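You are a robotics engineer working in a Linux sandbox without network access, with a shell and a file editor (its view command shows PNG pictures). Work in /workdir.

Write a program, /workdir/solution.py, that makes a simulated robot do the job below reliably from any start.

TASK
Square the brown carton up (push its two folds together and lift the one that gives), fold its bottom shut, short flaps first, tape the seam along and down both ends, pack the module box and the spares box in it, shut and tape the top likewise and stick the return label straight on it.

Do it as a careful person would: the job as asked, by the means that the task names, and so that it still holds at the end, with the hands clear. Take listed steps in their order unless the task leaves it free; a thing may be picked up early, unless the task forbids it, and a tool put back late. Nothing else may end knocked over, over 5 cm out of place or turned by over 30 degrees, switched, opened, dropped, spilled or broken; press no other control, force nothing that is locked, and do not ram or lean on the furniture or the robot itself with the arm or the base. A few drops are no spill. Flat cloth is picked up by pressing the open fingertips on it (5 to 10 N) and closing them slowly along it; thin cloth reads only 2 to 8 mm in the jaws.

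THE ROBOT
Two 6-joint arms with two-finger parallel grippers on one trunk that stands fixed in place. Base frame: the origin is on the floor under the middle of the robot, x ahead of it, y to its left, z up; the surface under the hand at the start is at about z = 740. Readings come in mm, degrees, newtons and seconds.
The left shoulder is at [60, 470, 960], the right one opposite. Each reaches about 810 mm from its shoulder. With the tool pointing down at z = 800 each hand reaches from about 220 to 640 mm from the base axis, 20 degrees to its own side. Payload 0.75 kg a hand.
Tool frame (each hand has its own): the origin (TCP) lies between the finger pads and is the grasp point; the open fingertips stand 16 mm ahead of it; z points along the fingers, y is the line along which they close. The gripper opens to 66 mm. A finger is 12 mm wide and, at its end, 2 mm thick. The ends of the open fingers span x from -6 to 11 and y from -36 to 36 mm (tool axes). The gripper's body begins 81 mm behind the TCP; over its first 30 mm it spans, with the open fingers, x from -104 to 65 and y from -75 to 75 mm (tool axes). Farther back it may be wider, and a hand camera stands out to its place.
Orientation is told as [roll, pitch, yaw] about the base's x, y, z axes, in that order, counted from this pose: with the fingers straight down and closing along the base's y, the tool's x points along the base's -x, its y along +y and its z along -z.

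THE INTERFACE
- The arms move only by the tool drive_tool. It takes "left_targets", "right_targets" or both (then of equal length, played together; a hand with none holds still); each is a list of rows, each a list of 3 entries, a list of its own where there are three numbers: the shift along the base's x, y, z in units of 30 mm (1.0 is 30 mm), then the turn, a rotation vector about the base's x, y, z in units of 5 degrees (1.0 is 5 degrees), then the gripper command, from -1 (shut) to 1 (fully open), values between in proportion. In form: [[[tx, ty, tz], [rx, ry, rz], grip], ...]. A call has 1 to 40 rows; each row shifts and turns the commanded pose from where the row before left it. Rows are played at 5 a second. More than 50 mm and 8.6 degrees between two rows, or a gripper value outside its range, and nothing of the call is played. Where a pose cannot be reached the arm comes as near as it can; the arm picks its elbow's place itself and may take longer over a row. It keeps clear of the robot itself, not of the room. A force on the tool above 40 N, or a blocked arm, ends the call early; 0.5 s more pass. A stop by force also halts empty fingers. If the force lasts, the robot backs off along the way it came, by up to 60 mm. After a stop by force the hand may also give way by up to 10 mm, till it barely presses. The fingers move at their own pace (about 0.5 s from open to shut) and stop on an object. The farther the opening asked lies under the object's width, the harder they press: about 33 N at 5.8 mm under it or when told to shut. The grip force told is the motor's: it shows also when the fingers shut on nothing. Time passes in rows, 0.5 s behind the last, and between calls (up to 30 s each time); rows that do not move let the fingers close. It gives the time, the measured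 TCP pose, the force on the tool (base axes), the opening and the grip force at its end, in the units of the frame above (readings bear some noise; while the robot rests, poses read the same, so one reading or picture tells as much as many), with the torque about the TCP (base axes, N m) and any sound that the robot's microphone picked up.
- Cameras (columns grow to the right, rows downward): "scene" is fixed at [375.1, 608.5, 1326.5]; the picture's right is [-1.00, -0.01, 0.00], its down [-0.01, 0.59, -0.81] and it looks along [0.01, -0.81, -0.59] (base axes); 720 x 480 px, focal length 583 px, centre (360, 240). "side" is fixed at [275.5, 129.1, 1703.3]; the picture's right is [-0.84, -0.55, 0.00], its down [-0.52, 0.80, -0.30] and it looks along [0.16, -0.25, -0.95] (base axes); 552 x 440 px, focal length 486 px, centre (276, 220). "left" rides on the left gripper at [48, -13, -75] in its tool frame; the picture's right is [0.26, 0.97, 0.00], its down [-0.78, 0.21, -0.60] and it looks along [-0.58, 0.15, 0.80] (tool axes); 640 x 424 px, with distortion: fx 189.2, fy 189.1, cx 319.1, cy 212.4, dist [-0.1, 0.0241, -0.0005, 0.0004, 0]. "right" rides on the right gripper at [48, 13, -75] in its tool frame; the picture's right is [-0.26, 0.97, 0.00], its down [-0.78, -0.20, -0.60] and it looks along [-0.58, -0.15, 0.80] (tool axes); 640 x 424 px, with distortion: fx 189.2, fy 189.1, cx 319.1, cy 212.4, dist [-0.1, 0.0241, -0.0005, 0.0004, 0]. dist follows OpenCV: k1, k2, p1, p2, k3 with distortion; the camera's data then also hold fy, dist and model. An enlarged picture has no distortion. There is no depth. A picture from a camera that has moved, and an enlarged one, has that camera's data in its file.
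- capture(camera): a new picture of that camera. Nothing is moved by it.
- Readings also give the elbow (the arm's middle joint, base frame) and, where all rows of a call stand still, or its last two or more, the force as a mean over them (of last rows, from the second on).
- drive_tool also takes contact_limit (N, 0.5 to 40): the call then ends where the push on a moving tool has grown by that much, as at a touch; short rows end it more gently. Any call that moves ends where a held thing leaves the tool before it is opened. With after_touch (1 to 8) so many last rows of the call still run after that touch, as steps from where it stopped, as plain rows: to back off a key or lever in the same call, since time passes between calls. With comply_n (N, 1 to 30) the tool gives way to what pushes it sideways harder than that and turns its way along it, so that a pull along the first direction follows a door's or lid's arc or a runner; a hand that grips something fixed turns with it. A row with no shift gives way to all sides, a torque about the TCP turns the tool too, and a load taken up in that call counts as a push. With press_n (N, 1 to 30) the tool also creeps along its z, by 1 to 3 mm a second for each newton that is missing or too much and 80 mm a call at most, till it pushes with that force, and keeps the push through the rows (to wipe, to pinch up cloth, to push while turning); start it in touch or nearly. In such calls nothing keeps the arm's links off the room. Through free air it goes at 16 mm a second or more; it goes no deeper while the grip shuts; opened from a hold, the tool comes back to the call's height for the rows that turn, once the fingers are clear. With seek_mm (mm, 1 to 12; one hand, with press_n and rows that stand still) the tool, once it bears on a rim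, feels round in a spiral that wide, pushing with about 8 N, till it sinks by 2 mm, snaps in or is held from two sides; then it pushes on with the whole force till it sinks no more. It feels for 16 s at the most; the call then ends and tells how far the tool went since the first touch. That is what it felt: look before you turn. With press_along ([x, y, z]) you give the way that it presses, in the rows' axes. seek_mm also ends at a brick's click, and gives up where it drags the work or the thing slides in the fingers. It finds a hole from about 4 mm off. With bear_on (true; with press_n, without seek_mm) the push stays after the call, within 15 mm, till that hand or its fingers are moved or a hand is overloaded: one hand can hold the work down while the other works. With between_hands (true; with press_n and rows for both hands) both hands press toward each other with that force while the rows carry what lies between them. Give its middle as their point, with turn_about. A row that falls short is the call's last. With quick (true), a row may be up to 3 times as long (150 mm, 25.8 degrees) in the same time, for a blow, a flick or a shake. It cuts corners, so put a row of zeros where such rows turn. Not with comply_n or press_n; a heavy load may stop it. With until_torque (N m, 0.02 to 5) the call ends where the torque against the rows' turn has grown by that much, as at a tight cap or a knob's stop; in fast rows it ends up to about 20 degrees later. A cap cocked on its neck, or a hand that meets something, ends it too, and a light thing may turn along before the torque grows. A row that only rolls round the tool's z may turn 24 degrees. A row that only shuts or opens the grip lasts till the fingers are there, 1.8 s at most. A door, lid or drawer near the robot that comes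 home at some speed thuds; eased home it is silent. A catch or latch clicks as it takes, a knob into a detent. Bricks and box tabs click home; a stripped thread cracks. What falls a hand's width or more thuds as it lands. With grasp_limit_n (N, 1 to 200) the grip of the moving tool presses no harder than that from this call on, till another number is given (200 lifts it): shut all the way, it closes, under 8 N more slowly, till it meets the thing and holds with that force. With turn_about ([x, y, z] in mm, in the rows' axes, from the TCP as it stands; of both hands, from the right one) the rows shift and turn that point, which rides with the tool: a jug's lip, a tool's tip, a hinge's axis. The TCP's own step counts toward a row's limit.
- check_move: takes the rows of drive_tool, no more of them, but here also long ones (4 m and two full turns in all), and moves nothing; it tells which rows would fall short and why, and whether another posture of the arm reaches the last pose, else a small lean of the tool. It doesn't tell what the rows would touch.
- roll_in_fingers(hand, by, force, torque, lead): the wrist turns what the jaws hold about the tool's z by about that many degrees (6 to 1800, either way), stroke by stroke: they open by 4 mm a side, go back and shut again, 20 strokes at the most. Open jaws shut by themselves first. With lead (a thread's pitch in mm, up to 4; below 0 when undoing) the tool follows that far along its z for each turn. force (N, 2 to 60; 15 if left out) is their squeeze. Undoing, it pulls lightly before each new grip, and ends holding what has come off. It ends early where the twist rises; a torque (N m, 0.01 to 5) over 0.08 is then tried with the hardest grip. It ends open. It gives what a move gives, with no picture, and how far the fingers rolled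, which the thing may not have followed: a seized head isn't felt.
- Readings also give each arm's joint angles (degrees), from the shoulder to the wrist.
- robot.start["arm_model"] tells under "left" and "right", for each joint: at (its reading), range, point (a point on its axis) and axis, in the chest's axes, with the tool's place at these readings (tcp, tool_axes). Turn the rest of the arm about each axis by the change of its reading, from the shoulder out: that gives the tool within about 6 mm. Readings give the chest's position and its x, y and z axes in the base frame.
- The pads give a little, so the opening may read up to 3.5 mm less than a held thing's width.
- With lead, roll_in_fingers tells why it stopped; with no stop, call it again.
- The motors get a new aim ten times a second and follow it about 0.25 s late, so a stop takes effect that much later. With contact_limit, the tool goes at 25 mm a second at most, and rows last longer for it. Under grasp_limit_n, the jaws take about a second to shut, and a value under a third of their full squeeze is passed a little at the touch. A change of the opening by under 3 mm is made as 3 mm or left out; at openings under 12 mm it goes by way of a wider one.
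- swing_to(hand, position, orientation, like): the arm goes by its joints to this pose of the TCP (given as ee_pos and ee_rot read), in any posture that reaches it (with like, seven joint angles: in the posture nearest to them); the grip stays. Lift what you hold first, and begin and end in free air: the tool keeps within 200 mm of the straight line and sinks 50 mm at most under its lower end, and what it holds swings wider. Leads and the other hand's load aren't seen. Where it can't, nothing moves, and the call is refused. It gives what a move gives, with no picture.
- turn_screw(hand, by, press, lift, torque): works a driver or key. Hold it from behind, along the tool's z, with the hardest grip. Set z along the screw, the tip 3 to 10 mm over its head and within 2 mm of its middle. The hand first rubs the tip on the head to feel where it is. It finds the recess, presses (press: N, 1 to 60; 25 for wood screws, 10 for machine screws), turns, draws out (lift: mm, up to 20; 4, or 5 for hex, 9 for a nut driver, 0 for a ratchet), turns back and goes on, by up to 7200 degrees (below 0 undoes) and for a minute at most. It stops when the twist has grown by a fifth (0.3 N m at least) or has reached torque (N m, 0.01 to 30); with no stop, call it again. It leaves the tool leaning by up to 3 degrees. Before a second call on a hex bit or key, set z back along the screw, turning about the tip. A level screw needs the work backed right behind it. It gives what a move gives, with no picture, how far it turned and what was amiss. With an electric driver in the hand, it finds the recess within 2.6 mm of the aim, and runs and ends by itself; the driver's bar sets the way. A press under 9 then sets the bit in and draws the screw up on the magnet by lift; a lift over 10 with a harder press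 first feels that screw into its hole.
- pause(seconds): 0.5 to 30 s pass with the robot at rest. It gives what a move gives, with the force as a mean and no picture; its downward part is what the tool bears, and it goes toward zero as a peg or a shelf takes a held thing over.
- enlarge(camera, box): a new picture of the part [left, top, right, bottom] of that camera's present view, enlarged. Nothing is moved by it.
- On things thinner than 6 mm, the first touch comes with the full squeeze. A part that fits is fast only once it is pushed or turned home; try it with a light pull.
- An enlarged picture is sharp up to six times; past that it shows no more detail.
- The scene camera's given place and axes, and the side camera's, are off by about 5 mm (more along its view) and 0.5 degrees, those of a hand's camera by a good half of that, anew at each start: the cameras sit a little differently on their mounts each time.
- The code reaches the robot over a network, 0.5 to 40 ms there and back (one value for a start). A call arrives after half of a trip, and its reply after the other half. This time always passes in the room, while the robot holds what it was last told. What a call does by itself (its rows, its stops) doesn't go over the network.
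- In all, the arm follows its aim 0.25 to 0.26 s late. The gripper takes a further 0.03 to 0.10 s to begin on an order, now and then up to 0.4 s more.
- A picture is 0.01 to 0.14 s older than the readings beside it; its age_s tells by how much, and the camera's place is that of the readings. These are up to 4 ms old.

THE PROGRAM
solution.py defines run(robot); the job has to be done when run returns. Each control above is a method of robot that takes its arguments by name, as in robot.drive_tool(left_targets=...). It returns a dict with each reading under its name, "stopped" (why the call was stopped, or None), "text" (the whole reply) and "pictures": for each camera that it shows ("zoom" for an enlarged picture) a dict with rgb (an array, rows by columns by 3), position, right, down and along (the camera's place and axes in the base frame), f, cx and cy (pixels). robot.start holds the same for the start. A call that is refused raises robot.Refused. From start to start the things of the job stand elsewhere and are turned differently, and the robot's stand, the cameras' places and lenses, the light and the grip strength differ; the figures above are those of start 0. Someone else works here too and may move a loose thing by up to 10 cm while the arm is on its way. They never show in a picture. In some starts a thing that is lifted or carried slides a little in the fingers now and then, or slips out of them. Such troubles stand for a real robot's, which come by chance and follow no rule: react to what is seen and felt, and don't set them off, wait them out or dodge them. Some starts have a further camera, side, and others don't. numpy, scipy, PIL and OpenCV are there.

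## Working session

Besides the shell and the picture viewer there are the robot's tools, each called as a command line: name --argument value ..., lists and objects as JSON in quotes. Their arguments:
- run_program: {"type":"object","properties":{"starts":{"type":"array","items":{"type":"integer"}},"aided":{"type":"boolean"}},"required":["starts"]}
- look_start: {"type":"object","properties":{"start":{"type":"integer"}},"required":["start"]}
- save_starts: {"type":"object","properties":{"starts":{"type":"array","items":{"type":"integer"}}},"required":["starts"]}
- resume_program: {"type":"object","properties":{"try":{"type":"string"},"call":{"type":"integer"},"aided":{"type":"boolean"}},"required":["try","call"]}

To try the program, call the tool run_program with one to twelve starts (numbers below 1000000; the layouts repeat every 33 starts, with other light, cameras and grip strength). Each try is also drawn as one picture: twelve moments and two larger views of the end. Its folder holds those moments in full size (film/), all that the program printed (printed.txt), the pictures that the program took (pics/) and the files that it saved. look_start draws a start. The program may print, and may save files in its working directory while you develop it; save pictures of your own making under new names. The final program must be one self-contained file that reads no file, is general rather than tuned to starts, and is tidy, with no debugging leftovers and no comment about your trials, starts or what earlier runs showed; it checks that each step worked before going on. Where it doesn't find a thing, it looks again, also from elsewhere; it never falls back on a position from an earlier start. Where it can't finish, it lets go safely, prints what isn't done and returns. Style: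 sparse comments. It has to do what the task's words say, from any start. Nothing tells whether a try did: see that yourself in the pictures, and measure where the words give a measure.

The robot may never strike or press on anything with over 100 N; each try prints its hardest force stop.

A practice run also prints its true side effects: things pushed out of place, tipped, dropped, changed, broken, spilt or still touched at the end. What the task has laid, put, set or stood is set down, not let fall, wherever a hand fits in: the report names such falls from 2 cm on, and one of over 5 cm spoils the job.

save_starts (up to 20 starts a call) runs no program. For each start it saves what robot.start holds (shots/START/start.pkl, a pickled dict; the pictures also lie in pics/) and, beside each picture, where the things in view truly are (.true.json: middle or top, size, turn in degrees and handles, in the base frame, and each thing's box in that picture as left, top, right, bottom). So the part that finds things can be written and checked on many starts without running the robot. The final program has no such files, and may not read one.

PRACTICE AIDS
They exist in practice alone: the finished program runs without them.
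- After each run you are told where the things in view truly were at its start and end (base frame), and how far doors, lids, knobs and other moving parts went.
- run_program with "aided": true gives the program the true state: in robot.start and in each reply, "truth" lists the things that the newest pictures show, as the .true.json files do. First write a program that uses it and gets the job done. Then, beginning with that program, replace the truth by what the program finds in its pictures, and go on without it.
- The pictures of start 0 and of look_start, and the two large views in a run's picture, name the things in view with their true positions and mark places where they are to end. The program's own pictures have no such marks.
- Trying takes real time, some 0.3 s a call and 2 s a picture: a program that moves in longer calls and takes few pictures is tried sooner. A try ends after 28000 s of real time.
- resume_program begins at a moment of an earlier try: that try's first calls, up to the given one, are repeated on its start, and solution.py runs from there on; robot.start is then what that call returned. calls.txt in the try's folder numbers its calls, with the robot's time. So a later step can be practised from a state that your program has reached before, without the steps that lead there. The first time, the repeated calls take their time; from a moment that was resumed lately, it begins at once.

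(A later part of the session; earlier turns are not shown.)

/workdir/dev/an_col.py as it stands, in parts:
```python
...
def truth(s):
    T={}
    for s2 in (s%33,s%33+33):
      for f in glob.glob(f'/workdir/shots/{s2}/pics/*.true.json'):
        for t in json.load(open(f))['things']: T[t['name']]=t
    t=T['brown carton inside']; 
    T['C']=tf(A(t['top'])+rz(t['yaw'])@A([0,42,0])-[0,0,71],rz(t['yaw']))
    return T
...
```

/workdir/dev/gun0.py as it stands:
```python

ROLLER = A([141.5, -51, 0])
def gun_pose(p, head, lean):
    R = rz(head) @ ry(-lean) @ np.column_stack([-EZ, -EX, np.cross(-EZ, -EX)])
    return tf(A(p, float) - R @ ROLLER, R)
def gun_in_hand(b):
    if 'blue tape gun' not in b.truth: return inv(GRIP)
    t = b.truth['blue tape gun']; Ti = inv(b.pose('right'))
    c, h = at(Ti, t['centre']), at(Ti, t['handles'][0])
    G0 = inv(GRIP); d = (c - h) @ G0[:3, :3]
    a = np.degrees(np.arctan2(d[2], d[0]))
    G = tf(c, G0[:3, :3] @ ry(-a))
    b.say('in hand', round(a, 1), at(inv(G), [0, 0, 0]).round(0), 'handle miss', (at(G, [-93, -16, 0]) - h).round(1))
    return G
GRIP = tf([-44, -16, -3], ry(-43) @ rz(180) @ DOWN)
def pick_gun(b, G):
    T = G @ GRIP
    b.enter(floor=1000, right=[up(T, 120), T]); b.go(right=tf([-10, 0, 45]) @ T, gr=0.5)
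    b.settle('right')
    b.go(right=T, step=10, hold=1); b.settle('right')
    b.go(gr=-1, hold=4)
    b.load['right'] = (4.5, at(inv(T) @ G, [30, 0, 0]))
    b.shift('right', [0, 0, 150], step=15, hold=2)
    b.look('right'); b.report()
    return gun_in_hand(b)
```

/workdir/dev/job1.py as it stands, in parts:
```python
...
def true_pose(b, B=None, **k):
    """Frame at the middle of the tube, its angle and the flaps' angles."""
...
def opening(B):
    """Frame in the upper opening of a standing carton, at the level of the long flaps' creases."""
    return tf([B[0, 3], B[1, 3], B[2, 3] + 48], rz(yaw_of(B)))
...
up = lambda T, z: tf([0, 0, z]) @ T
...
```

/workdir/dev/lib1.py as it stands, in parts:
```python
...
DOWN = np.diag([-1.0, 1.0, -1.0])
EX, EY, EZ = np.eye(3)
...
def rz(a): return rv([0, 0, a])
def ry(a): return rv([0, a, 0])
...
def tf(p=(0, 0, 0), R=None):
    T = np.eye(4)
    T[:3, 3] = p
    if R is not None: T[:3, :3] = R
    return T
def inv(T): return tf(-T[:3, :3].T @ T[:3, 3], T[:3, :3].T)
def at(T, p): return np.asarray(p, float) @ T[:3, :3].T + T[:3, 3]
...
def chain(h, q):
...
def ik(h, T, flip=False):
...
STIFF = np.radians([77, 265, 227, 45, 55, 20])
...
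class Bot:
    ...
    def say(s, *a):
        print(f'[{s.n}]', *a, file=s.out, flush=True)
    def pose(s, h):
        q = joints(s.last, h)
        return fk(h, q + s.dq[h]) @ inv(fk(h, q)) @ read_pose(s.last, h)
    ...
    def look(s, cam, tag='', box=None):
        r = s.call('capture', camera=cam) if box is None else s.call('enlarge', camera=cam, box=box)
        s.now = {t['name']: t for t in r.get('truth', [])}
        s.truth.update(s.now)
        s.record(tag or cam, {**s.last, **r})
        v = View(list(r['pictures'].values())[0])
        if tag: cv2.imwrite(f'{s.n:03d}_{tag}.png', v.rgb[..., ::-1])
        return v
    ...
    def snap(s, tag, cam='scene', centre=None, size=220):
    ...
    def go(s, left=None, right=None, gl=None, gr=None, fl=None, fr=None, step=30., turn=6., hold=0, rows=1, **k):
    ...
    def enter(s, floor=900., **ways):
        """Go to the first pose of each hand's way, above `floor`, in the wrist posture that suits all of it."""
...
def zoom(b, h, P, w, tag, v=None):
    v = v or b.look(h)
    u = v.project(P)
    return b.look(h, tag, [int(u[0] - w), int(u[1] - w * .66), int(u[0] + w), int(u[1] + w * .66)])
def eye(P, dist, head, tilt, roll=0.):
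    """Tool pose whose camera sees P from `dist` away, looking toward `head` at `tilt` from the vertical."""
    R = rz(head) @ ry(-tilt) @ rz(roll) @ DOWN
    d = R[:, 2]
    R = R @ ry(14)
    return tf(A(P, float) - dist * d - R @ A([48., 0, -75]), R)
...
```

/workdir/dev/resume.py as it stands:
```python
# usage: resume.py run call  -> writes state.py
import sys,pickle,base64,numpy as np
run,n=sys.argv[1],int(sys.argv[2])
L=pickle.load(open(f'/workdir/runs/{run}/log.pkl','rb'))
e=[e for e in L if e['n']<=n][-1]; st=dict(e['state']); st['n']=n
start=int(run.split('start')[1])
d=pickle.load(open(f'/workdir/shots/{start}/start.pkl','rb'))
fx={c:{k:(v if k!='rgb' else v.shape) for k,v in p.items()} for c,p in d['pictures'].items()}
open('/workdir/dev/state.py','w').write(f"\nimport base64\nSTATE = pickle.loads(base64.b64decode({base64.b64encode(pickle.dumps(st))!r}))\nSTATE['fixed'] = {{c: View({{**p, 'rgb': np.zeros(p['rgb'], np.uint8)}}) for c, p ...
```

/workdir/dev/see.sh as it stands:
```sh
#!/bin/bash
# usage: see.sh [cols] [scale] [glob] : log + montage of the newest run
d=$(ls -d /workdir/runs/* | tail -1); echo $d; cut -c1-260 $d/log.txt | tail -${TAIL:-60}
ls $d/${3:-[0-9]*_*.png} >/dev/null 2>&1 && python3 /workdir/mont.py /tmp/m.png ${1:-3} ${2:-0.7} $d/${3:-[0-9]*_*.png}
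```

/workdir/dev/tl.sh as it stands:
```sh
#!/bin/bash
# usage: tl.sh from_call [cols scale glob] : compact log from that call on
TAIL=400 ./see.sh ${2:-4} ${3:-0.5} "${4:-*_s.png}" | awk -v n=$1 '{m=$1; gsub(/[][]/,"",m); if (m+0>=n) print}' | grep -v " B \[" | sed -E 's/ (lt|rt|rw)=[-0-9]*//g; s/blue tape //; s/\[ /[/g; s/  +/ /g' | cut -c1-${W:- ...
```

```bash
cd /workdir/dev; ./tl.sh 66 
```

```text
[116] TRUE C[347 -216 859] y-40 t90 bb=90 gun[467 -221 1048] y145.0 t89 bt=1 fb=90 ft=5 lb=90 lw=91 rb=90
[117] l [296 -44 975] e[-1 -1 -7] 1d F[4 -12 -2] w32.5
[117] swing left 35 [50. 15. 100. 48. 38. -73.]
[118] l [372 -68 1035] e[1 -1 -9] 1d F[4 -14 -2] w32.5
[119] hop left [57. 16. 96. 80. 13. -91.] [57. 17. 97. 81. 11. -93.] None
[120] l [325 8 946] e[1 2 -6] 1d F[6 -9 -4] w32.5
[121] l [375 -72 938] e[1 1 1] 0d F[-8 10 -0] w32.5
[122] l [375 -73 914] e[1 0 4] 0d F[0 0 7] w32.8
[123] l [375 -73 913] e[1 0 3] 1d F[1 1 24] w33.0
[124] TRUE C[347 -216 859] y-40 t90 bb=90 gun[466 -222 1048] y145.0 t89 bt=1 fb=90 ft=4 lb=90 lw=91 rb=90
[124] roller [15.4 -0.4 12.8] [0.22, 0.22, 0.05]
[125] r [260 -27 1073] e[-5 6 -1] 1d F[1 -10 -2] w21.8 heard: rip, rip, rip, rip
[126] r [244 -16 1063] e[-9 7 -8] 3d F[-0 -12 -7] w21.8
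[127] TRUE C[347 -216 859] y-40 t90 bb=90 gun[258 -52 1049] y-40.0 t90 bt=1 fb=90 ft=4 lb=90 lw=91 rb=90
[127] roller [-114.4 -0.2 2.7] [0.33, 0.1, 0.22]
[128] r [217 10 1031] e[1 2 3] 1d F[-1 2 1] w21.8
[129] TRUE C[347 -216 859] y-40 t90 bb=90 gun[232 -27 1025] y-40.0 t91 bt=1 fb=90 ft=4 lb=90 lw=91 rb=90
[129] roller [-121.6 3.1 -5.8] [0.05, 0.29, -0.24]
[130] r [222 7 1029] e[3 2 3] 1d F[-6 18 -2] w22.0 | l [375 -72 913] e[1 1 2] 1d F[8 -8 23] w32.8 heard: rip
[131] TRUE C[348 -216 859] y-40 t90 bb=90 gun[237 -30 1022] y-41.0 t91 bt=1 fb=90 ft=4 lb=90 lw=91 rb=90
[131] roller [-113.1 4.1 -5.8] [0.23, 0.62, -0.25]
[132] r [211 13 1013] e[-8 8 22] 5d F[-9 10 13] w22.0
[133] TRUE C[348 -215 859] y-40 t90 bb=90 gun[227 -23 1011] y-39.0 t90 bt=2 fb=90 ft=4 lb=90 lw=91 rb=90
[133] roller [-118.2 10.2 -14.5] [-0.43, -0.45, -0.32]
[134] r [226 0 1035] e[-12 10 25] 6d F[-10 15 11] w22.2
[135] TRUE C[348 -215 859] y-40 t90 bb=90 gun[242 -36 1028] y-39.0 t90 bt=2 fb=90 ft=3 lb=90 lw=91 rb=90
[135] roller [-121.6 11.9 -14.1] [-0.29, -0.49, -0.36]
[136] r [250 -18 1058] e[-9 10 33] 6d F[-10 11 14] w22.0
[137] TRUE C[349 -215 859] y-40 t90 bb=90 gun[263 -52 1044] y-39.0 t90 bt=2 fb=90 ft=3 lb=90 lw=91 rb=90
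[137] roller [-120.2 16.1 -9.1] [-0.01, -0.39, -0.13]
[138] r [278 -37 1075] e[-3 9 40] 6d F[-7 12 21] w21.8
[139] TRUE C[349 -215 859] y-40 t90 bb=90 gun[289 -70 1055] y-41.0 t89 bt=2 fb=90 ft=3 lb=90 lw=91 rb=90
[139] roller [-115.8 21.5 -3.9] [0.0, -0.24, -0.19]
```

View /tmp/m.png

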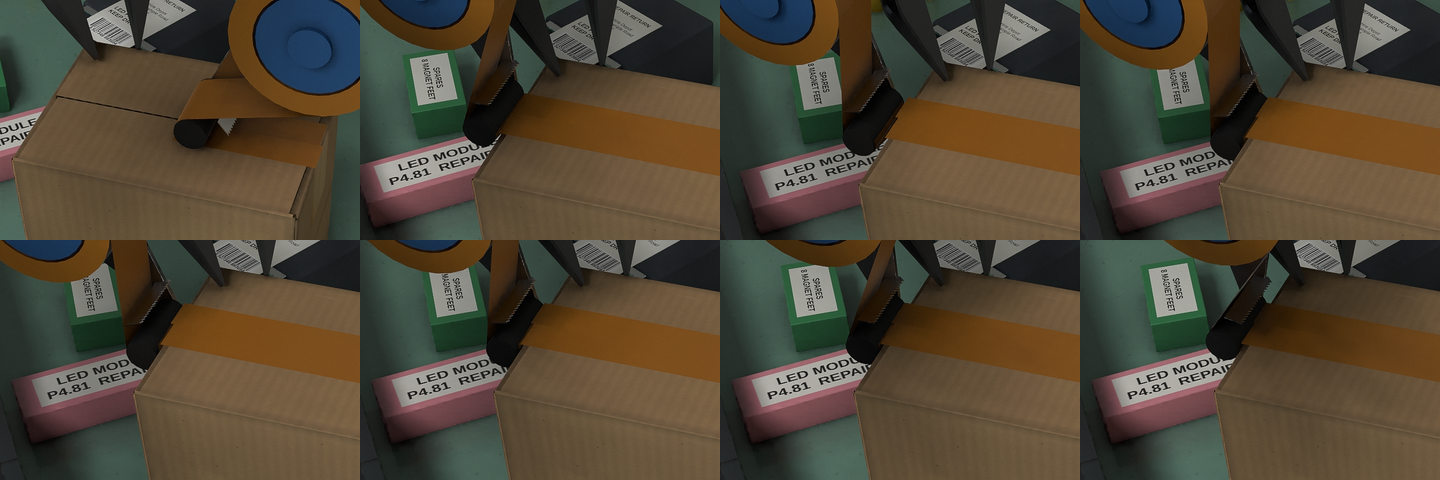

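```bash
cd /workdir/dev; cat > t_b.py <<'E'
def main(b):
    B, _, _ = true_pose(b); U = opening(B)
    b.snap('s', 'scene', centre=at(U, [-130, 0, 50]), size=200)
    b.snap('s', 'side', centre=at(U, [-130, 0, 50]), size=200)
    b.look('left', 's'); b.look('right', 's')
    b.say(b.truth['blue tape gun'])
E
python3 resume.py 067_start28 132; ./build.sh lib1.py state.py geo.py job1.py gun0.py t_b.py
```

```text
(no output)
```

resume_program --try "067_start28" --call 132 --aided true

```text
start 28: the program ran to its end; ended at 224 s after 5 calls; force stops 0; side effects: rc carton back bottom is still touched; rc gun is still touched; picture: runs/068_start28/film.png
truly, at the start (base frame, mm): brown carton middle [359.0, -160.0, 742.0], turned -90.0 degrees; module box middle [288.0, 29.0, 755.0], turned 1.0 degrees; brown carton inside top [317.0, -160.0, 813.0], turned -90.0 degrees; spares box middle [296.0, 159.0, 756.0], turned -97.0 degrees; return label middle [446.0, 105.0, 815.0], turned -68.0 degrees; label feeder middle [477.0, 117.0, 777.0], turned -68.0 degrees; brown carton back wall middle [358.0, -300.0, 751.0], turned to 178.0 degrees (shut 90.0, open 0.0); brown carton left wall middle [359.0, -130.0, 748.0], turned to 2.0 degrees (shut 90.0, open 0.0); brown carton back bottom flap middle [274.0, -300.0, 751.0], turned to 0.0 degrees (shut 90.0, open 0.0); brown carton back top flap middle [442.0, -301.0, 751.0], turned to 0.0 degrees (shut 90.0, open 0.0); brown carton right wall middle [358.0, -330.0, 744.0], turned to 2.0 degrees (shut 90.0, open 0.0); brown carton front bottom flap middle [275.0, -160.0, 742.0], turned to 0.0 degrees (shut 90.0, open 0.0); brown carton left bottom flap middle [279.0, -130.0, 748.0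], turned to 0.0 degrees (shut 90.0, open 0.0); power socket middle [325.0, 310.0, 749.0], turned 3.0 degrees; guide pin middle [390.0, 310.0, 753.0], turned -87.0 degrees; brown carton front top flap middle [443.0, -161.0, 742.0], turned to 0.0 degrees (shut 90.0, open 0.0)
truly, at the end (base frame, mm): brown carton middle [348.0, -215.0, 859.0], turned -40.0 degrees; module box middle [283.0, 40.0, 755.0], turned 1.0 degrees; brown carton inside top [394.0, -160.0, 901.0], turned -40.0 degrees; spares box middle [296.0, 159.0, 756.0], turned -97.0 degrees; return label middle [446.0, 105.0, 815.0], turned -68.0 degrees; brown carton left bottom flap middle [343.0, -117.0, 903.0], turned to 90.0 degrees (shut 90.0, open 0.0); blue tape gun middle [227.0, -23.0, 1011.0], turned -39.0 degrees; brown carton back bottom flap middle [415.0, -131.0, 907.0], turned to 90.3 degrees (shut 90.0, open 0.0); brown carton left wall middle [315.0, -94.0, 859.0], turned to 91.0 degrees (shut 90.0, open 0.0); brown carton back wall middle [438.0, -104.0, 859.0], turned to 89.0 degrees (shut 90.0, open 0.0); brown carton front bottom flap middle [371.0, -188.0, 907.0], turned to 90.3 degrees (shut 90.0, open 0.0); brown carton right bottom flap middle [444.0, -202.0, 903.0], turned to 90.0 degrees (shut 90.0, open 0.0); brown carton left top flap middle [315.0, -94.0, 779.0], turned to 0.0 degrees (shut 90.0, open 0.0); brown carton back top flap middle [438.0, -104.0, 775.0], turned to 1.6 degrees (shut 90.0, open 0.0); brown carton right wall middle [471.0, -225.0, 859.0], turned to 91.0 degrees (shut 90.0, open 0.0); brown carton front top flap middle [350.0, -214.0, 775.0], turned to 3.5 degrees (shut 90.0, open 0.0)
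truly, parts that move: brown carton back wall turns from 90 (shut) to 0 (open) degrees: 178 at the start, 89 to 178 on the way, 89 at the end; brown carton left wall turns from 90 (shut) to 0 (open) degrees: 2 at the start, 2 to 91 on the way, 91 at the end; brown carton back bottom flap turns from 90 (shut) to 0 (open) degrees: 0 at the start, 0 to 90.3 on the way, 90.3 at the end; brown carton back top flap turns from 90 (shut) to 0 (open) degrees: 0 at the start, 0 to 1.6 on the way, 1.6 at the end; brown carton right wall turns from 90 (shut) to 0 (open) degrees: 2 at the start, 2 to 91 on the way, 91 at the end; brown carton front bottom flap turns from 90 (shut) to 0 (open) degrees: 0 at the start, 0 to 90.3 on the way, 90.3 at the end; brown carton left bottom flap turns from 90 (shut) to 0 (open) degrees: 0 at the start, 0 to 90 on the way, 90 at the end; brown carton front top flap turns from 90 (shut) to 0 (open) degrees: 0 at the start, 0 to 5.1 on the way, 3.5 at the end
```

```bash
cd /workdir/dev; W=300 ./tl.sh 137 2 1 | tail -1
```

```text
[137] {'name': 'gun', 'centre': [227.0, -23.0, 1011.0], 'size': [307.0, 125.0, 58.0], 'yaw': -39.0, 'tilt': 90, 'foot_top_z': [882.0, 1140.0], 'handles': [[157.0, 34.0, 1041.0]]}
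```

View /tmp/m.png

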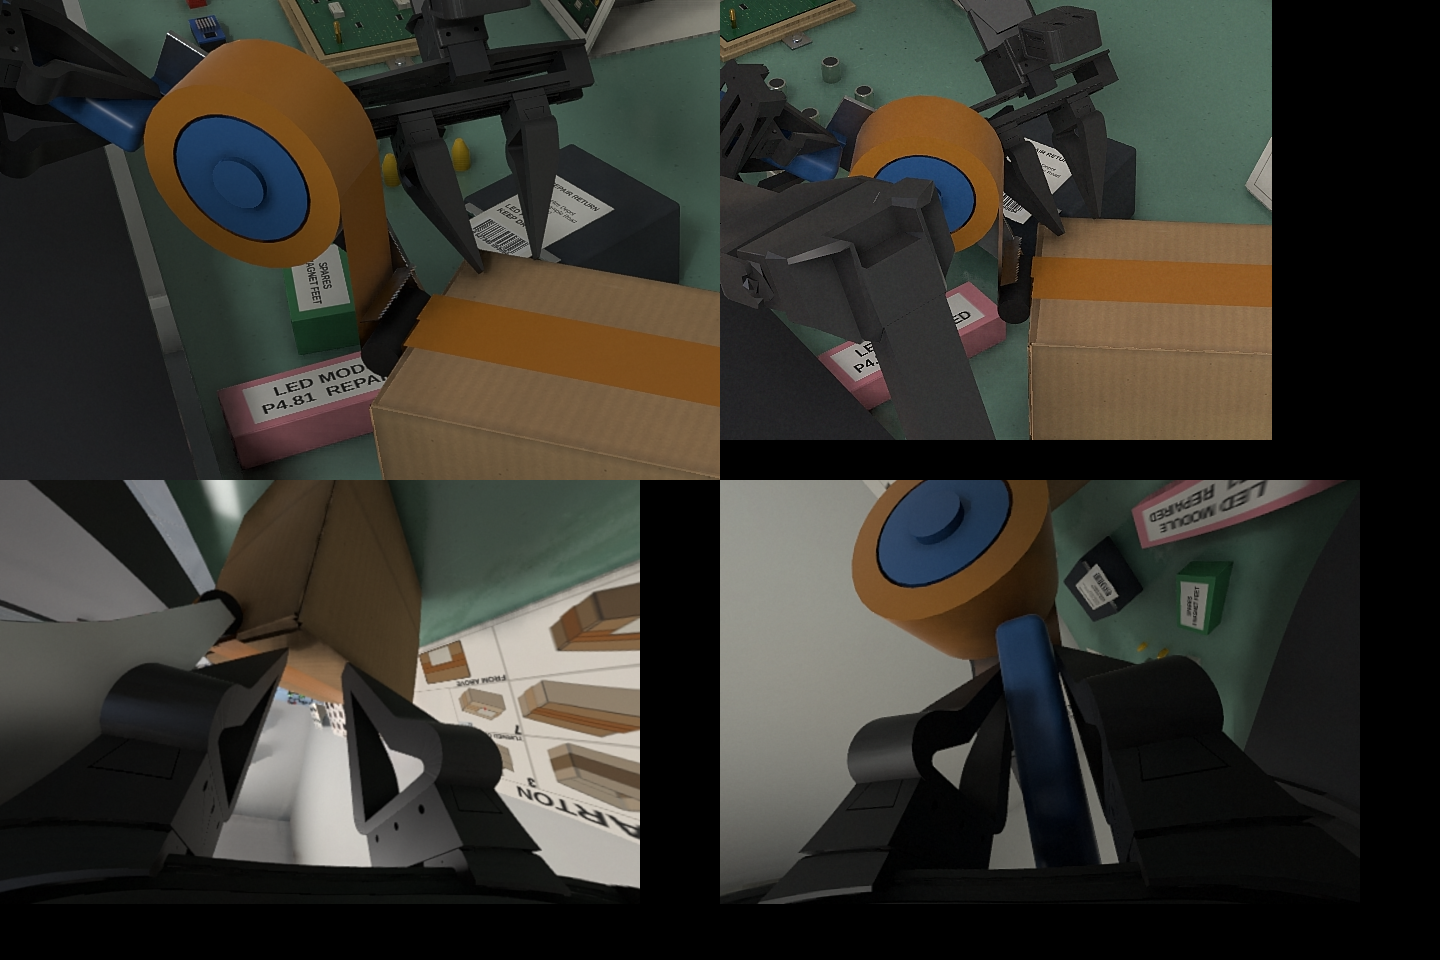

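```bash
cd /workdir/dev; python3 - <<'E'
import pickle,numpy as np
L=pickle.load(open('/workdir/runs/067_start28/log.pkl','rb'))
for e in L:
    if e['n']>=123 and e['tag']=='go': r=e['r']; print(e['n'], r['left_ee_pos'], r['left_ee_rot'], r['left_contact_force'], r['left_moment'], r['right_elbow'], r['right_joint angles'])
E
```

```text
123 [376.4, -61.8, 927.1] [1.2, -46.1, -90.2] [0.7, 0.6, 24.1] [-0.32, 0.35, 0.17] [133.0, -438.9, 1255.2] [23.2, 3.7, 0.0, 87.4, 27.3, 60.3, -31.8]
125 [376.4, -61.5, 927.0] [0.7, -46.1, -89.6] [-0.4, 1.3, 24.0] [-0.26, 0.38, 0.11] [67.0, -357.1, 1244.1] [86.4, 10.4, 0.0, 88.4, -56.3, 71.7, 31.8]
126 [376.4, -61.5, 927.0] [0.7, -46.1, -89.6] [0.4, 1.5, 22.6] [-0.29, 0.39, 0.14] [62.3, -342.1, 1238.1] [89.0, 13.4, 0.0, 86.6, -57.4, 74.4, 35.2]
128 [376.4, -61.4, 927.0] [0.7, -46.0, -89.6] [0.4, 1.1, 24.3] [-0.28, 0.41, 0.13] [45.0, -293.1, 1209.0] [94.9, 24.3, 0.0, 81.9, -66.0, 82.3, 37.7]
130 [376.3, -61.1, 926.8] [0.3, -45.9, -89.2] [8.0, -8.1, 22.8] [-0.29, 0.33, 0.15] [45.9, -293.1, 1209.0] [94.5, 24.3, 0.0, 83.0, -67.0, 82.1, 38.0]
132 [376.6, -60.6, 926.8] [0.3, -45.8, -89.1] [10.0, -9.6, 23.2] [-0.18, 0.51, -0.01] [39.9, -288.1, 1205.0] [96.2, 25.4, 0.0, 85.8, -69.9, 80.5, 39.4]
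134 [376.7, -60.4, 926.8] [0.3, -45.8, -89.1] [9.1, -7.6, 24.0] [-0.25, 0.41, 0.07] [53.0, -324.0, 1229.2] [92.8, 17.3, 0.0, 89.7, -64.4, 73.2, 39.3]
136 [377.0, -60.1, 926.8] [0.3, -45.8, -89.0] [9.0, -7.0, 24.1] [-0.25, 0.42, 0.1] [65.2, -364.0, 1247.2] [87.3, 9.1, 0.0, 93.5, -58.0, 65.2, 38.0]
138 [377.3, -59.8, 926.9] [0.3, -45.8, -89.0] [8.6, -6.8, 24.3] [-0.27, 0.35, 0.14] [72.8, -398.9, 1256.9] [79.8, 2.4, 0.0, 96.4, -49.4, 56.7, 34.2]
```

```bash
cd /workdir/dev; cat > t_h.py <<'E'
def main(b):
    B, _, _ = true_pose(b); U = opening(B); ex = U[:3, 0]; H = b.memo['H']
    T = lambda X, z, lean: U @ gun_pose([X, 0, z], 180, lean) @ inv(H)
    def see(X=-110, z=-20):
        b.snap('s', 'side', centre=at(U, [X, 0, z]), size=70)
        t = b.truth['blue tape gun']; G = b.pose('right') @ H
        b.say('roller', at(inv(U) @ G, ROLLER).round(1), b.last['right_moment'], 'off', ((t['centre'] - G[:3, 3]) @ U[:3, :3]).round(), ((t['handles'][0] - at(G, [-93, -16, 0])) @ U[:3, :3]).round(), t['foot_top_z'][0] - U[2, 3] + 12)
    b.go(right=T(-132, -10, -55), step=5); b.go(right=T(-132, -45, -55), step=5, hold=1); see()
    b.go(right=T(-115.5, -45, -55), step=4, hold=1); see()
    b.go(fr=4 * ex, fl=-4 * ex - 16 * EZ, rows=4, hold=1); see()
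    for l in (-45, -35, -25, -15):
        b.go(right=T(-115.5, -45, l), turn=3, hold=1); see()
    b.go(right=T(-150, -45, -25), fr=0 * ex, step=5, hold=1); see()
E
python3 resume.py 067_start28 128; ./build.sh lib1.py state.py geo.py job1.py gun0.py t_h.py
```

```text
(no output)
```

resume_program --try "067_start28" --call 128 --aided true

```text
start 28: the program ran to its end; ended at 237 s after 18 calls; force stops 0; side effects: rc carton back is still touched; rc carton back bottom is still touched; rc gun is still touched; picture: runs/069_start28/film.png
truly, at the start (base frame, mm): brown carton middle [359.0, -160.0, 742.0], turned -90.0 degrees; module box middle [288.0, 29.0, 755.0], turned 1.0 degrees; brown carton inside top [317.0, -160.0, 813.0], turned -90.0 degrees; spares box middle [296.0, 159.0, 756.0], turned -97.0 degrees; return label middle [446.0, 105.0, 815.0], turned -68.0 degrees; label feeder middle [477.0, 117.0, 777.0], turned -68.0 degrees; brown carton back wall middle [358.0, -300.0, 751.0], turned to 178.0 degrees (shut 90.0, open 0.0); brown carton left wall middle [359.0, -130.0, 748.0], turned to 2.0 degrees (shut 90.0, open 0.0); brown carton back bottom flap middle [274.0, -300.0, 751.0], turned to 0.0 degrees (shut 90.0, open 0.0); brown carton back top flap middle [442.0, -301.0, 751.0], turned to 0.0 degrees (shut 90.0, open 0.0); brown carton right wall middle [358.0, -330.0, 744.0], turned to 2.0 degrees (shut 90.0, open 0.0); brown carton front bottom flap middle [275.0, -160.0, 742.0], turned to 0.0 degrees (shut 90.0, open 0.0); brown carton left bottom flap middle [279.0, -130.0, 748.0], turned to 0.0 degrees (shut 90.0, open 0.0); power socket middle [325.0, 310.0, 749.0], turned 3.0 degrees; guide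 pin middle [390.0, 310.0, 753.0], turned -87.0 degrees; brown carton front top flap middle [443.0, -161.0, 742.0], turned to 0.0 degrees (shut 90.0, open 0.0)
truly, at the end (base frame, mm): brown carton middle [348.0, -215.0, 859.0], turned -40.0 degrees; module box middle [283.0, 40.0, 755.0], turned 1.0 degrees; brown carton inside top [394.0, -159.0, 901.0], turned -40.0 degrees; spares box middle [296.0, 159.0, 756.0], turned -97.0 degrees; return label middle [446.0, 105.0, 815.0], turned -68.0 degrees; brown carton left bottom flap middle [343.0, -116.0, 903.0], turned to 90.0 degrees (shut 90.0, open 0.0); blue tape gun middle [265.0, -55.0, 1011.0], turned -39.0 degrees; brown carton back bottom flap middle [415.0, -130.0, 907.0], turned to 90.3 degrees (shut 90.0, open 0.0); brown carton left wall middle [315.0, -93.0, 859.0], turned to 91.0 degrees (shut 90.0, open 0.0); brown carton back wall middle [438.0, -103.0, 859.0], turned to 89.0 degrees (shut 90.0, open 0.0); brown carton front bottom flap middle [371.0, -187.0, 907.0], turned to 90.3 degrees (shut 90.0, open 0.0); brown carton right bottom flap middle [444.0, -201.0, 904.0], turned to 90.0 degrees (shut 90.0, open 0.0); brown carton left top flap middle [315.0, -94.0, 779.0], turned to 0.0 degrees (shut 90.0, open 0.0); brown carton right wall middle [472.0, -224.0, 860.0], turned to 91.0 degrees (shut 90.0, open 0.0); brown carton front top flap middle [350.0, -213.0, 776.0], turned to 2.9 degrees (shut 90.0, open 0.0); brown carton right top flap middle [472.0, -224.0, 780.0], turned to -0.0 degrees (shut 90.0, open 0.0)
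truly, parts that move: brown carton back wall turns from 90 (shut) to 0 (open) degrees: 178 at the start, 89 to 178 on the way, 89 at the end; brown carton left wall turns from 90 (shut) to 0 (open) degrees: 2 at the start, 2 to 91 on the way, 91 at the end; brown carton back bottom flap turns from 90 (shut) to 0 (open) degrees: 0 at the start, 0 to 90.3 on the way, 90.3 at the end; brown carton back top flap turns from 90 (shut) to 0 (open) degrees: 0 at the start, 0 to 0 on the way, 0 at the end; brown carton right wall turns from 90 (shut) to 0 (open) degrees: 2 at the start, 2 to 91 on the way, 91 at the end; brown carton front bottom flap turns from 90 (shut) to 0 (open) degrees: 0 at the start, 0 to 90.3 on the way, 90.3 at the end; brown carton left bottom flap turns from 90 (shut) to 0 (open) degrees: 0 at the start, 0 to 90 on the way, 90 at the end; brown carton front top flap turns from 90 (shut) to 0 (open) degrees: 0 at the start, 0 to 5.1 on the way, 2.9 at the end
```

```bash
cd /workdir/dev; ./tl.sh 130 4 0.65 | grep -v TRUE
```

```text
[130] r [208 18 1029] e[1 2 3] 1d F[2 -14 -5] w21.8
[131] r [207 18 993] e[1 2 2] 1d F[-1 2 0] w21.8
[132] roller [-133.8 3.5 -44.1] [0.07, 0.25, -0.24] off [-1. -2. -0.] [-3. -2. -1.] -48.025162202655
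[133] r [219 8 985] e[-0 3 -6] 0d F[-3 16 -7] w21.8
[134] roller [-117.4 2.2 -50.7] [0.1, 0.32, -0.32] off [-1. -2. -0.] [-3. -1. -1.] -54.025162202655
[135] l [375 -72 913] e[1 1 2] 2d F[8 -8 23] w33.0 | r [220 6 988] e[1 1 -3] 1d F[-4 17 -7] w22.0
[136] roller [-114.8 1.3 -47.5] [0.46, 0.62, 0.01] off [-1. -2. -1.] [-2. -2. -1.] -54.025162202655
[137] r [240 -9 1009] e[2 1 -2] 1d F[-4 16 -4] w22.0
[138] roller [-112.8 2.5 -45.4] [0.37, 0.38, -0.16] off [-1. -2. -2.] [-1. -2. 1.] -54.025162202655
[139] r [259 -25 1024] e[-0 2 -1] 1d F[-3 17 -4] w22.0 heard: snap
[140] roller [-115.6 3.2 -45.4] [0.31, 0.37, -0.17] off [-2. -2. -1.] [0. -1. 0.] -53.025162202655
[141] r [280 -43 1035] e[-2 4 -0] 1d F[-3 16 -1] w22.2
[142] roller [-117.5 3.9 -44.8] [0.36, 0.38, -0.09] off [-1. -1. -1.] [1. -1. 1.] -50.025162202655
[143] r [303 -61 1047] e[-2 6 6] 1d F[-2 13 2] w22.5
[144] roller [-121.2 6.4 -39.1] [0.25, 0.57, -0.2] off [-1. -2. -2.] [2. -1. 1.] -42.025162202655
[145] r [256 -24 1037] e[1 1 1] 1d F[-0 -12 -7] w22.5
[146] roller [-150.8 2.5 -44.2] [0.31, 0.3, 0.17] off [-2. -2. -2.] [1. -2. 1.] -50.025162202655
```

View /tmp/m.png

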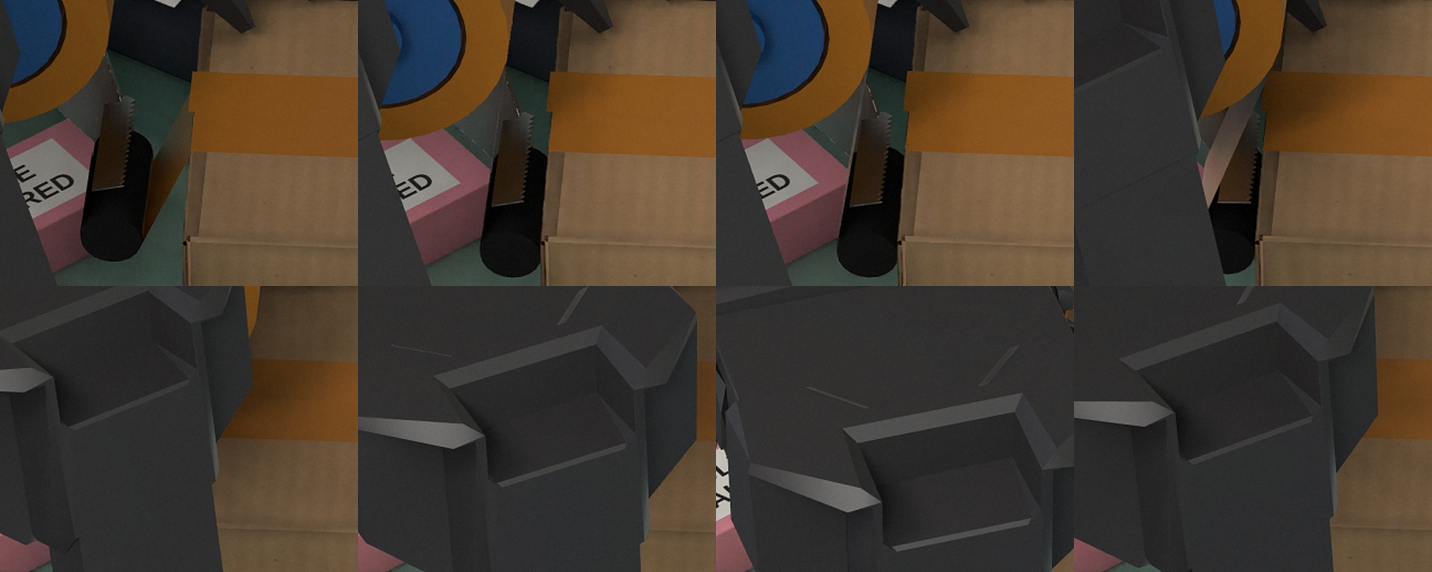

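```bash
cd /workdir/dev; cat > t_b.py <<'E'
def main(b):
    B, _, _ = true_pose(b); U = opening(B); H = b.memo['H']
    T = lambda X, z, lean: U @ gun_pose([X, 0, z], 180, lean) @ inv(H)
    b.go(right=[T(-150, 50, -25), T(0, 70, 0)]); b.go(right=tf([0, -150, 0]) @ b.cmd['right'])
    b.go(left=up(b.cmd['left'], 60), fl=0 * EZ, gl=1)
    b.enter(floor=930, left=[U @ eye([-103, 0, -20], 200, 0, 60)])
    b.look('left', 's'); zoom(b, 'left', at(U, [-103, 0, -30]), 90, 's')
    b.snap('s', 'scene', centre=at(U, [0, 0, -20]), size=160)
    b.snap('s', 'side', centre=at(U, [0, 0, -20]), size=160)
E
python3 resume.py 069_start28 145; ./build.sh lib1.py state.py geo.py job1.py gun0.py t_b.py; python3 dry.py 069_start28 145
```

```text
[149] swing left 45 [ 79.  18.  96. -48.  38.  71.]
dry ok
```

resume_program --try "069_start28" --call 145 --aided true

```text
start 28: the program ran to its end; ended at 251 s after 10 calls; force stops 0; side effects: rc gun is still touched; picture: runs/070_start28/film.png
truly, at the start (base frame, mm): brown carton middle [359.0, -160.0, 742.0], turned -90.0 degrees; module box middle [288.0, 29.0, 755.0], turned 1.0 degrees; brown carton inside top [317.0, -160.0, 813.0], turned -90.0 degrees; spares box middle [296.0, 159.0, 756.0], turned -97.0 degrees; return label middle [446.0, 105.0, 815.0], turned -68.0 degrees; label feeder middle [477.0, 117.0, 777.0], turned -68.0 degrees; brown carton back wall middle [358.0, -300.0, 751.0], turned to 178.0 degrees (shut 90.0, open 0.0); brown carton left wall middle [359.0, -130.0, 748.0], turned to 2.0 degrees (shut 90.0, open 0.0); brown carton back bottom flap middle [274.0, -300.0, 751.0], turned to 0.0 degrees (shut 90.0, open 0.0); brown carton back top flap middle [442.0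, -301.0, 751.0], turned to 0.0 degrees (shut 90.0, open 0.0); brown carton right wall middle [358.0, -330.0, 744.0], turned to 2.0 degrees (shut 90.0, open 0.0); brown carton front bottom flap middle [275.0, -160.0, 742.0], turned to 0.0 degrees (shut 90.0, open 0.0); brown carton left bottom flap middle [279.0, -130.0, 748.0], turned to 0.0 degrees (shut 90.0, open 0.0); power socket middle [325.0, 310.0, 749.0], turned 3.0 degrees; guide pin middle [390.0, 310.0, 753.0], turned -87.0 degrees; brown carton front top flap middle [443.0, -161.0, 742.0], turned to 0.0 degrees (shut 90.0, open 0.0)
truly, at the end (base frame, mm): brown carton middle [333.0, -208.0, 859.0], turned -38.0 degrees; module box middle [283.0, 40.0, 755.0], turned 1.0 degrees; brown carton inside top [377.0, -151.0, 901.0], turned -38.0 degrees; spares box middle [296.0, 159.0, 756.0], turned -97.0 degrees; return label middle [446.0, 105.0, 815.0], turned -68.0 degrees; blue tape gun middle [433.0, -342.0, 1116.0], turned 140.0 degrees; brown carton left bottom flap middle [324.0, -110.0, 903.0], turned to 90.0 degrees (shut 90.0, open 0.0); brown carton left wall middle [296.0, -88.0, 859.0], turned to 91.0 degrees (shut 90.0, open 0.0); brown carton back bottom flap middle [397.0, -121.0, 907.0], turned to 90.3 degrees (shut 90.0, open 0.0); brown carton front bottom flap middle [355.0, -180.0, 907.0], turned to 90.2 degrees (shut 90.0, open 0.0); brown carton left top flap middle [296.0, -88.0, 779.0], turned to -0.0 degrees (shut 90.0, open 0.0); brown carton back wall middle [419.0, -93.0, 859.0], turned to 89.0 degrees (shut 90.0, open 0.0); brown carton right bottom flap middle [428.0, -191.0, 903.0], turned to 90.0 degrees (shut 90.0, open 0.0); brown carton back top flap middle [420.0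, -92.0, 775.0], turned to -1.4 degrees (shut 90.0, open 0.0); brown carton front top flap middle [334.0, -208.0, 775.0], turned to 1.0 degrees (shut 90.0, open 0.0); brown carton right wall middle [457.0, -213.0, 859.0], turned to 91.0 degrees (shut 90.0, open 0.0)
truly, parts that move: brown carton back wall turns from 90 (shut) to 0 (open) degrees: 178 at the start, 89 to 178 on the way, 89 at the end; brown carton left wall turns from 90 (shut) to 0 (open) degrees: 2 at the start, 2 to 91 on the way, 91 at the end; brown carton back bottom flap turns from 90 (shut) to 0 (open) degrees: 0 at the start, 0 to 90.3 on the way, 90.3 at the end; brown carton back top flap turns from 90 (shut) to 0 (open) degrees: 0 at the start, -1.4 to 2.2 on the way, -1.4 at the end; brown carton right wall turns from 90 (shut) to 0 (open) degrees: 2 at the start, 2 to 91 on the way, 91 at the end; brown carton front bottom flap turns from 90 (shut) to 0 (open) degrees: 0 at the start, 0 to 90.3 on the way, 90.2 at the end; brown carton left bottom flap turns from 90 (shut) to 0 (open) degrees: 0 at the start, 0 to 90 on the way, 90 at the end; brown carton front top flap turns from 90 (shut) to 0 (open) degrees: 0 at the start, 0 to 4.5 on the way, 1 at the end
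```

```bash
cd /workdir/dev; ./tl.sh 130 2 0.9 | grep -v TRUE
```

```text
[147] r [434 -168 1154] e[4 -0 1] 1d F[-9 -6 -12] w22.5
[148] r [433 -319 1151] e[2 -1 -2] 0d F[11 2 2] w22.2
[149] l [370 -74 960] e[-4 -1 -11] 1d F[1 -2 -6] w65.8
[149] swing left 45 [79. 18. 96. -48. 38. 71.]
[150] l [256 -45 951] e[-1 0 -8] 1d F[2 -13 -2] w65.8
```

View /tmp/m.png

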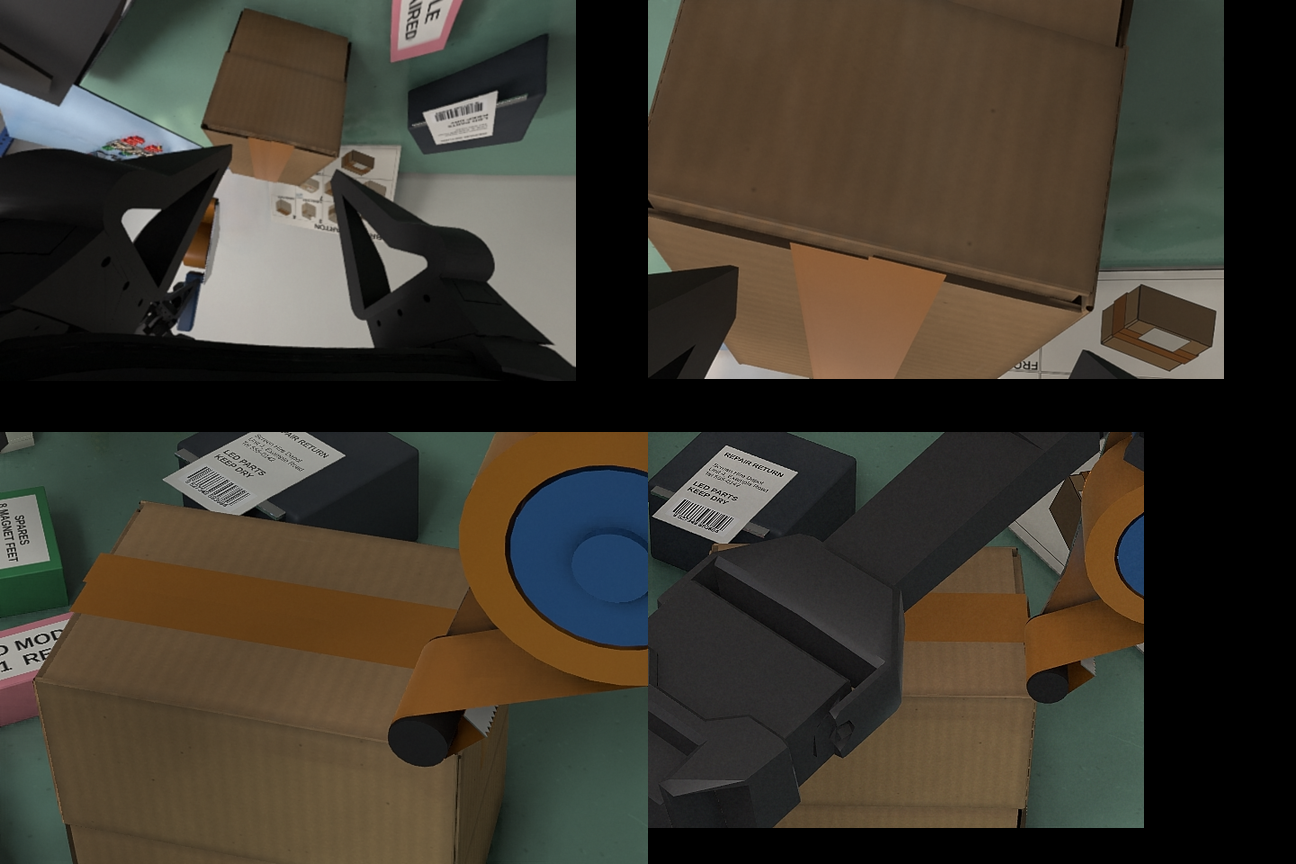

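```bash
cd /workdir/dev; cat > an.py <<'E'
exec(open('lib1.py').read()); exec(open('geo.py').read()); exec(open('job1.py').read()); exec(open('gun0.py').read())
G = tf([-44, -16, -3], ry(-50) @ rz(180) @ DOWN); U = tf([393,-160,907], rz(-40))
for X,z,l in ((116,-30,35),(100,15,30),(60,15,20),(20,15,10),(-50,15,-20),(-95,15,-45),(-116,-10,-55),(-116,-10,-70),(-116,-10,-85)):
    g = U @ gun_pose([X,0,z],180,l); q = ik('right', g @ G); T,P,ax = chain('right', q); p = at(g, ROLLER)
    J = U[:3,:3].T @ np.cross(ax, p-P).T; C = J @ np.diag(1/np.array([77, 265, 227, 45, 55, 20])/1000/ (np.pi/180)**0) @ J.T
    C = J @ np.diag(np.radians(1/STIFF)/1000) @ J.T
    print(X,l,q.round(),'Cxx %.2f Cxz %.2f Czz %.2f Cxy %.2f Cyz %.2f'%(C[0,0],C[0,2],C[2,2],C[0,1],C[1,2]))
E
python3 an.py
cat > t_h.py <<'E'
def main(b):
    B, _, _ = true_pose(b); U = opening(B); ex = U[:3, 0]; H = b.memo['H']
    T = lambda X, z, lean: U @ gun_pose([X, 0, z], 180, lean) @ inv(H)
    def see(X=-110, z=-20):
        b.snap('', 'side', centre=at(U, [X, 0, z]), size=70); zoom(b, 'left', at(U, [-108, 0, -30]), 50, 's')
        t = b.truth['blue tape gun']; G = b.pose('right') @ H
        b.say('roller', at(inv(U) @ G, ROLLER).round(1), b.last['right_moment'], 'off', ((t['centre'] - G[:3, 3]) @ U[:3, :3]).round(), ((t['handles'][0] - at(G, [-93, -16, 0])) @ U[:3, :3]).round())
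    b.go(fl=-3 * ex - 16 * EZ, rows=2)
    for z in (-10, -22, -34, -46):
        b.go(right=T(-124, z, -58), fr=0 * ex, step=5, rows=2, hold=1)
        b.go(right=T(-115.5, z, -58), fr=6 * ex, rows=4, hold=1); see()
        b.go(right=T(-124, z, -58), fr=0 * ex, rows=3)
    b.go(right=T(-140, -46, -58), rows=3); see()
E
python3 resume.py 067_start28 128; ./build.sh lib1.py state.py geo.py job1.py gun0.py t_h.py
```

```text
116 35 [ -0.  33.  65.  52.  81. -46.] Cxx 4.77 Cxz -1.19 Czz 2.61 Cxy -0.55 Cyz 1.19
100 30 [  3.  25.  66.  48.  80. -41.] Cxx 5.02 Cxz -1.23 Czz 2.42 Cxy -0.57 Cyz 1.18
60 20 [ 11.  12.  81.  41.  69. -41.] Cxx 5.60 Cxz -1.04 Czz 2.12 Cxy -0.47 Cyz 1.31
20 10 [ 23.   1.  90.  29.  58. -33.] Cxx 5.96 Cxz -0.66 Czz 1.91 Cxy -0.31 Cyz 1.39
-50 -20 [ 63.  -5.  97. -30.  54.  17.] Cxx 5.97 Cxz 0.53 Czz 1.86 Cxy -0.54 Cyz 1.32
-95 -45 [ 88.  11.  89. -59.  74.  35.] Cxx 4.97 Cxz 1.30 Czz 2.45 Cxy -0.39 Cyz 1.05
-116 -55 [ 94.  23.  86. -65.  81.  40.] Cxx 4.41 Cxz 1.23 Czz 2.77 Cxy -0.40 Cyz 0.94
-116 -70 [ 98.  34.  81. -73.  89.  39.] Cxx 3.66 Cxz 0.91 Czz 3.18 Cxy -0.54 Cyz 0.66
-116 -85 [100.  47.  76. -81.  97.  37.] Cxx 3.20 Cxz 0.35 Czz 3.34 Cxy -0.60 Cyz 0.32
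```

resume_program --try "067_start28" --call 128 --aided true

```text
start 28: the program ran to its end; ended at 239 s after 30 calls; force stops 0; side effects: rc carton back is still touched; rc carton back bottom is still touched; rc gun is still touched; picture: runs/071_start28/film.png
truly, at the start (base frame, mm): brown carton middle [359.0, -160.0, 742.0], turned -90.0 degrees; module box middle [288.0, 29.0, 755.0], turned 1.0 degrees; brown carton inside top [317.0, -160.0, 813.0], turned -90.0 degrees; spares box middle [296.0, 159.0, 756.0], turned -97.0 degrees; return label middle [446.0, 105.0, 815.0], turned -68.0 degrees; label feeder middle [477.0, 117.0, 777.0], turned -68.0 degrees; brown carton back wall middle [358.0, -300.0, 751.0], turned to 178.0 degrees (shut 90.0, open 0.0); brown carton left wall middle [359.0, -130.0, 748.0], turned to 2.0 degrees (shut 90.0, open 0.0); brown carton back bottom flap middle [274.0, -300.0, 751.0], turned to 0.0 degrees (shut 90.0, open 0.0); brown carton back top flap middle [442.0, -301.0, 751.0], turned to 0.0 degrees (shut 90.0, open 0.0); brown carton right wall middle [358.0, -330.0, 744.0], turned to 2.0 degrees (shut 90.0, open 0.0); brown carton front bottom flap middle [275.0, -160.0, 742.0], turned to 0.0 degrees (shut 90.0, open 0.0); brown carton left bottom flap middle [279.0, -130.0, 748.0], turned to 0.0 degrees (shut 90.0, open 0.0); power socket middle [325.0, 310.0, 749.0], turned 3.0 degrees; guide pin middle [390.0, 310.0, 753.0], turned -87.0 degrees; brown carton front top flap middle [443.0, -161.0, 742.0], turned to 0.0 degrees (shut 90.0, open 0.0)
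truly, at the end (base frame, mm): brown carton middle [347.0, -215.0, 859.0], turned -40.0 degrees; module box middle [283.0, 40.0, 755.0], turned 1.0 degrees; brown carton inside top [393.0, -160.0, 901.0], turned -40.0 degrees; spares box middle [296.0, 159.0, 756.0], turned -97.0 degrees; return label middle [446.0, 105.0, 815.0], turned -68.0 degrees; brown carton left bottom flap middle [342.0, -116.0, 903.0], turned to 90.0 degrees (shut 90.0, open 0.0); blue tape gun middle [212.0, -9.0, 979.0], turned -40.0 degrees; brown carton back bottom flap middle [415.0, -131.0, 907.0], turned to 90.3 degrees (shut 90.0, open 0.0); brown carton left wall middle [315.0, -94.0, 859.0], turned to 91.0 degrees (shut 90.0, open 0.0); brown carton back wall middle [438.0, -103.0, 859.0], turned to 89.0 degrees (shut 90.0, open 0.0); brown carton front bottom flap middle [370.0, -188.0, 907.0], turned to 90.3 degrees (shut 90.0, open 0.0); brown carton right bottom flap middle [443.0, -202.0, 904.0], turned to 90.0 degrees (shut 90.0, open 0.0); brown carton left top flap middle [315.0, -94.0, 779.0], turned to 0.0 degrees (shut 90.0, open 0.0); brown carton back top flap middle [437.0, -104.0, 775.0], turned to 1.6 degrees (shut 90.0, open 0.0); brown carton right wall middle [471.0, -225.0, 860.0], turned to 91.0 degrees (shut 90.0, open 0.0); brown carton front top flap middle [349.0, -214.0, 776.0], turned to 3.4 degrees (shut 90.0, open 0.0)
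truly, parts that move: brown carton back wall turns from 90 (shut) to 0 (open) degrees: 178 at the start, 89 to 178 on the way, 89 at the end; brown carton left wall turns from 90 (shut) to 0 (open) degrees: 2 at the start, 2 to 91 on the way, 91 at the end; brown carton back bottom flap turns from 90 (shut) to 0 (open) degrees: 0 at the start, 0 to 90.3 on the way, 90.3 at the end; brown carton back top flap turns from 90 (shut) to 0 (open) degrees: 0 at the start, 0 to 1.6 on the way, 1.6 at the end; brown carton right wall turns from 90 (shut) to 0 (open) degrees: 2 at the start, 2 to 91 on the way, 91 at the end; brown carton front bottom flap turns from 90 (shut) to 0 (open) degrees: 0 at the start, 0 to 90.3 on the way, 90.3 at the end; brown carton left bottom flap turns from 90 (shut) to 0 (open) degrees: 0 at the start, 0 to 90 on the way, 90 at the end; brown carton front top flap turns from 90 (shut) to 0 (open) degrees: 0 at the start, 0 to 4.5 on the way, 3.4 at the end
```

```bash
cd /workdir/dev; ./tl.sh 130 3 0.6 | grep -v TRUE
```

```text
[130] l [375 -72 913] e[0 1 2] 1d F[7 -5 25] w33.0
[131] r [209 17 1023] e[1 2 3] 1d F[2 -14 -5] w21.8
[132] r [217 11 1021] e[3 1 2] 2d F[-6 17 -3] w22.0 heard: rip
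[135] roller [-112.2 3.3 -5.8] [0.43, 0.77, 0.05] off [-2. -2. -0.] [-3. -2. -0.]
[136] r [209 16 1023] e[2 1 3] 1d F[2 -13 -4] w22.0
[137] r [208 16 1011] e[1 1 4] 1d F[-0 1 -0] w22.0
[138] r [217 10 1007] e[2 0 -0] 1d F[-6 18 -4] w22.0 heard: rip
[141] roller [-112.4 2.1 -20.5] [0.47, 0.63, -0.01] off [-2. -2. -1.] [-2. -2. 0.]
[142] r [207 17 1011] e[-0 2 3] 1d F[2 -13 -4] w22.0
[143] r [207 17 998] e[-1 2 3] 1d F[-0 2 0] w22.0
[144] r [218 9 993] e[4 -1 -2] 1d F[-5 19 -7] w22.0 heard: rip
[147] roller [-111.5 1.2 -35.1] [0.51, 0.69, -0.08] off [-2. -2. -1.] [-1. -2. 1.]
[148] r [209 16 998] e[1 1 3] 1d F[2 -12 -5] w22.2
[149] r [209 17 986] e[1 2 3] 1d F[-1 1 -0] w22.2
[150] r [217 8 981] e[3 -1 -2] 1d F[-6 20 -7] w22.2
[153] roller [-111. 1.1 -46.9] [0.52, 0.74, -0.04] off [-1. -2. -2.] [-1. -2. 1.]
[154] r [207 16 986] e[-1 1 2] 1d F[1 -12 -4] w22.2
[155] r [197 28 986] e[1 2 3] 1d F[3 -14 -4] w22.2
[158] roller [-141.4 4.2 -44.5] [0.36, 0.17, 0.26] off [-2. -2. -2.] [-1. -2. 1.]
```

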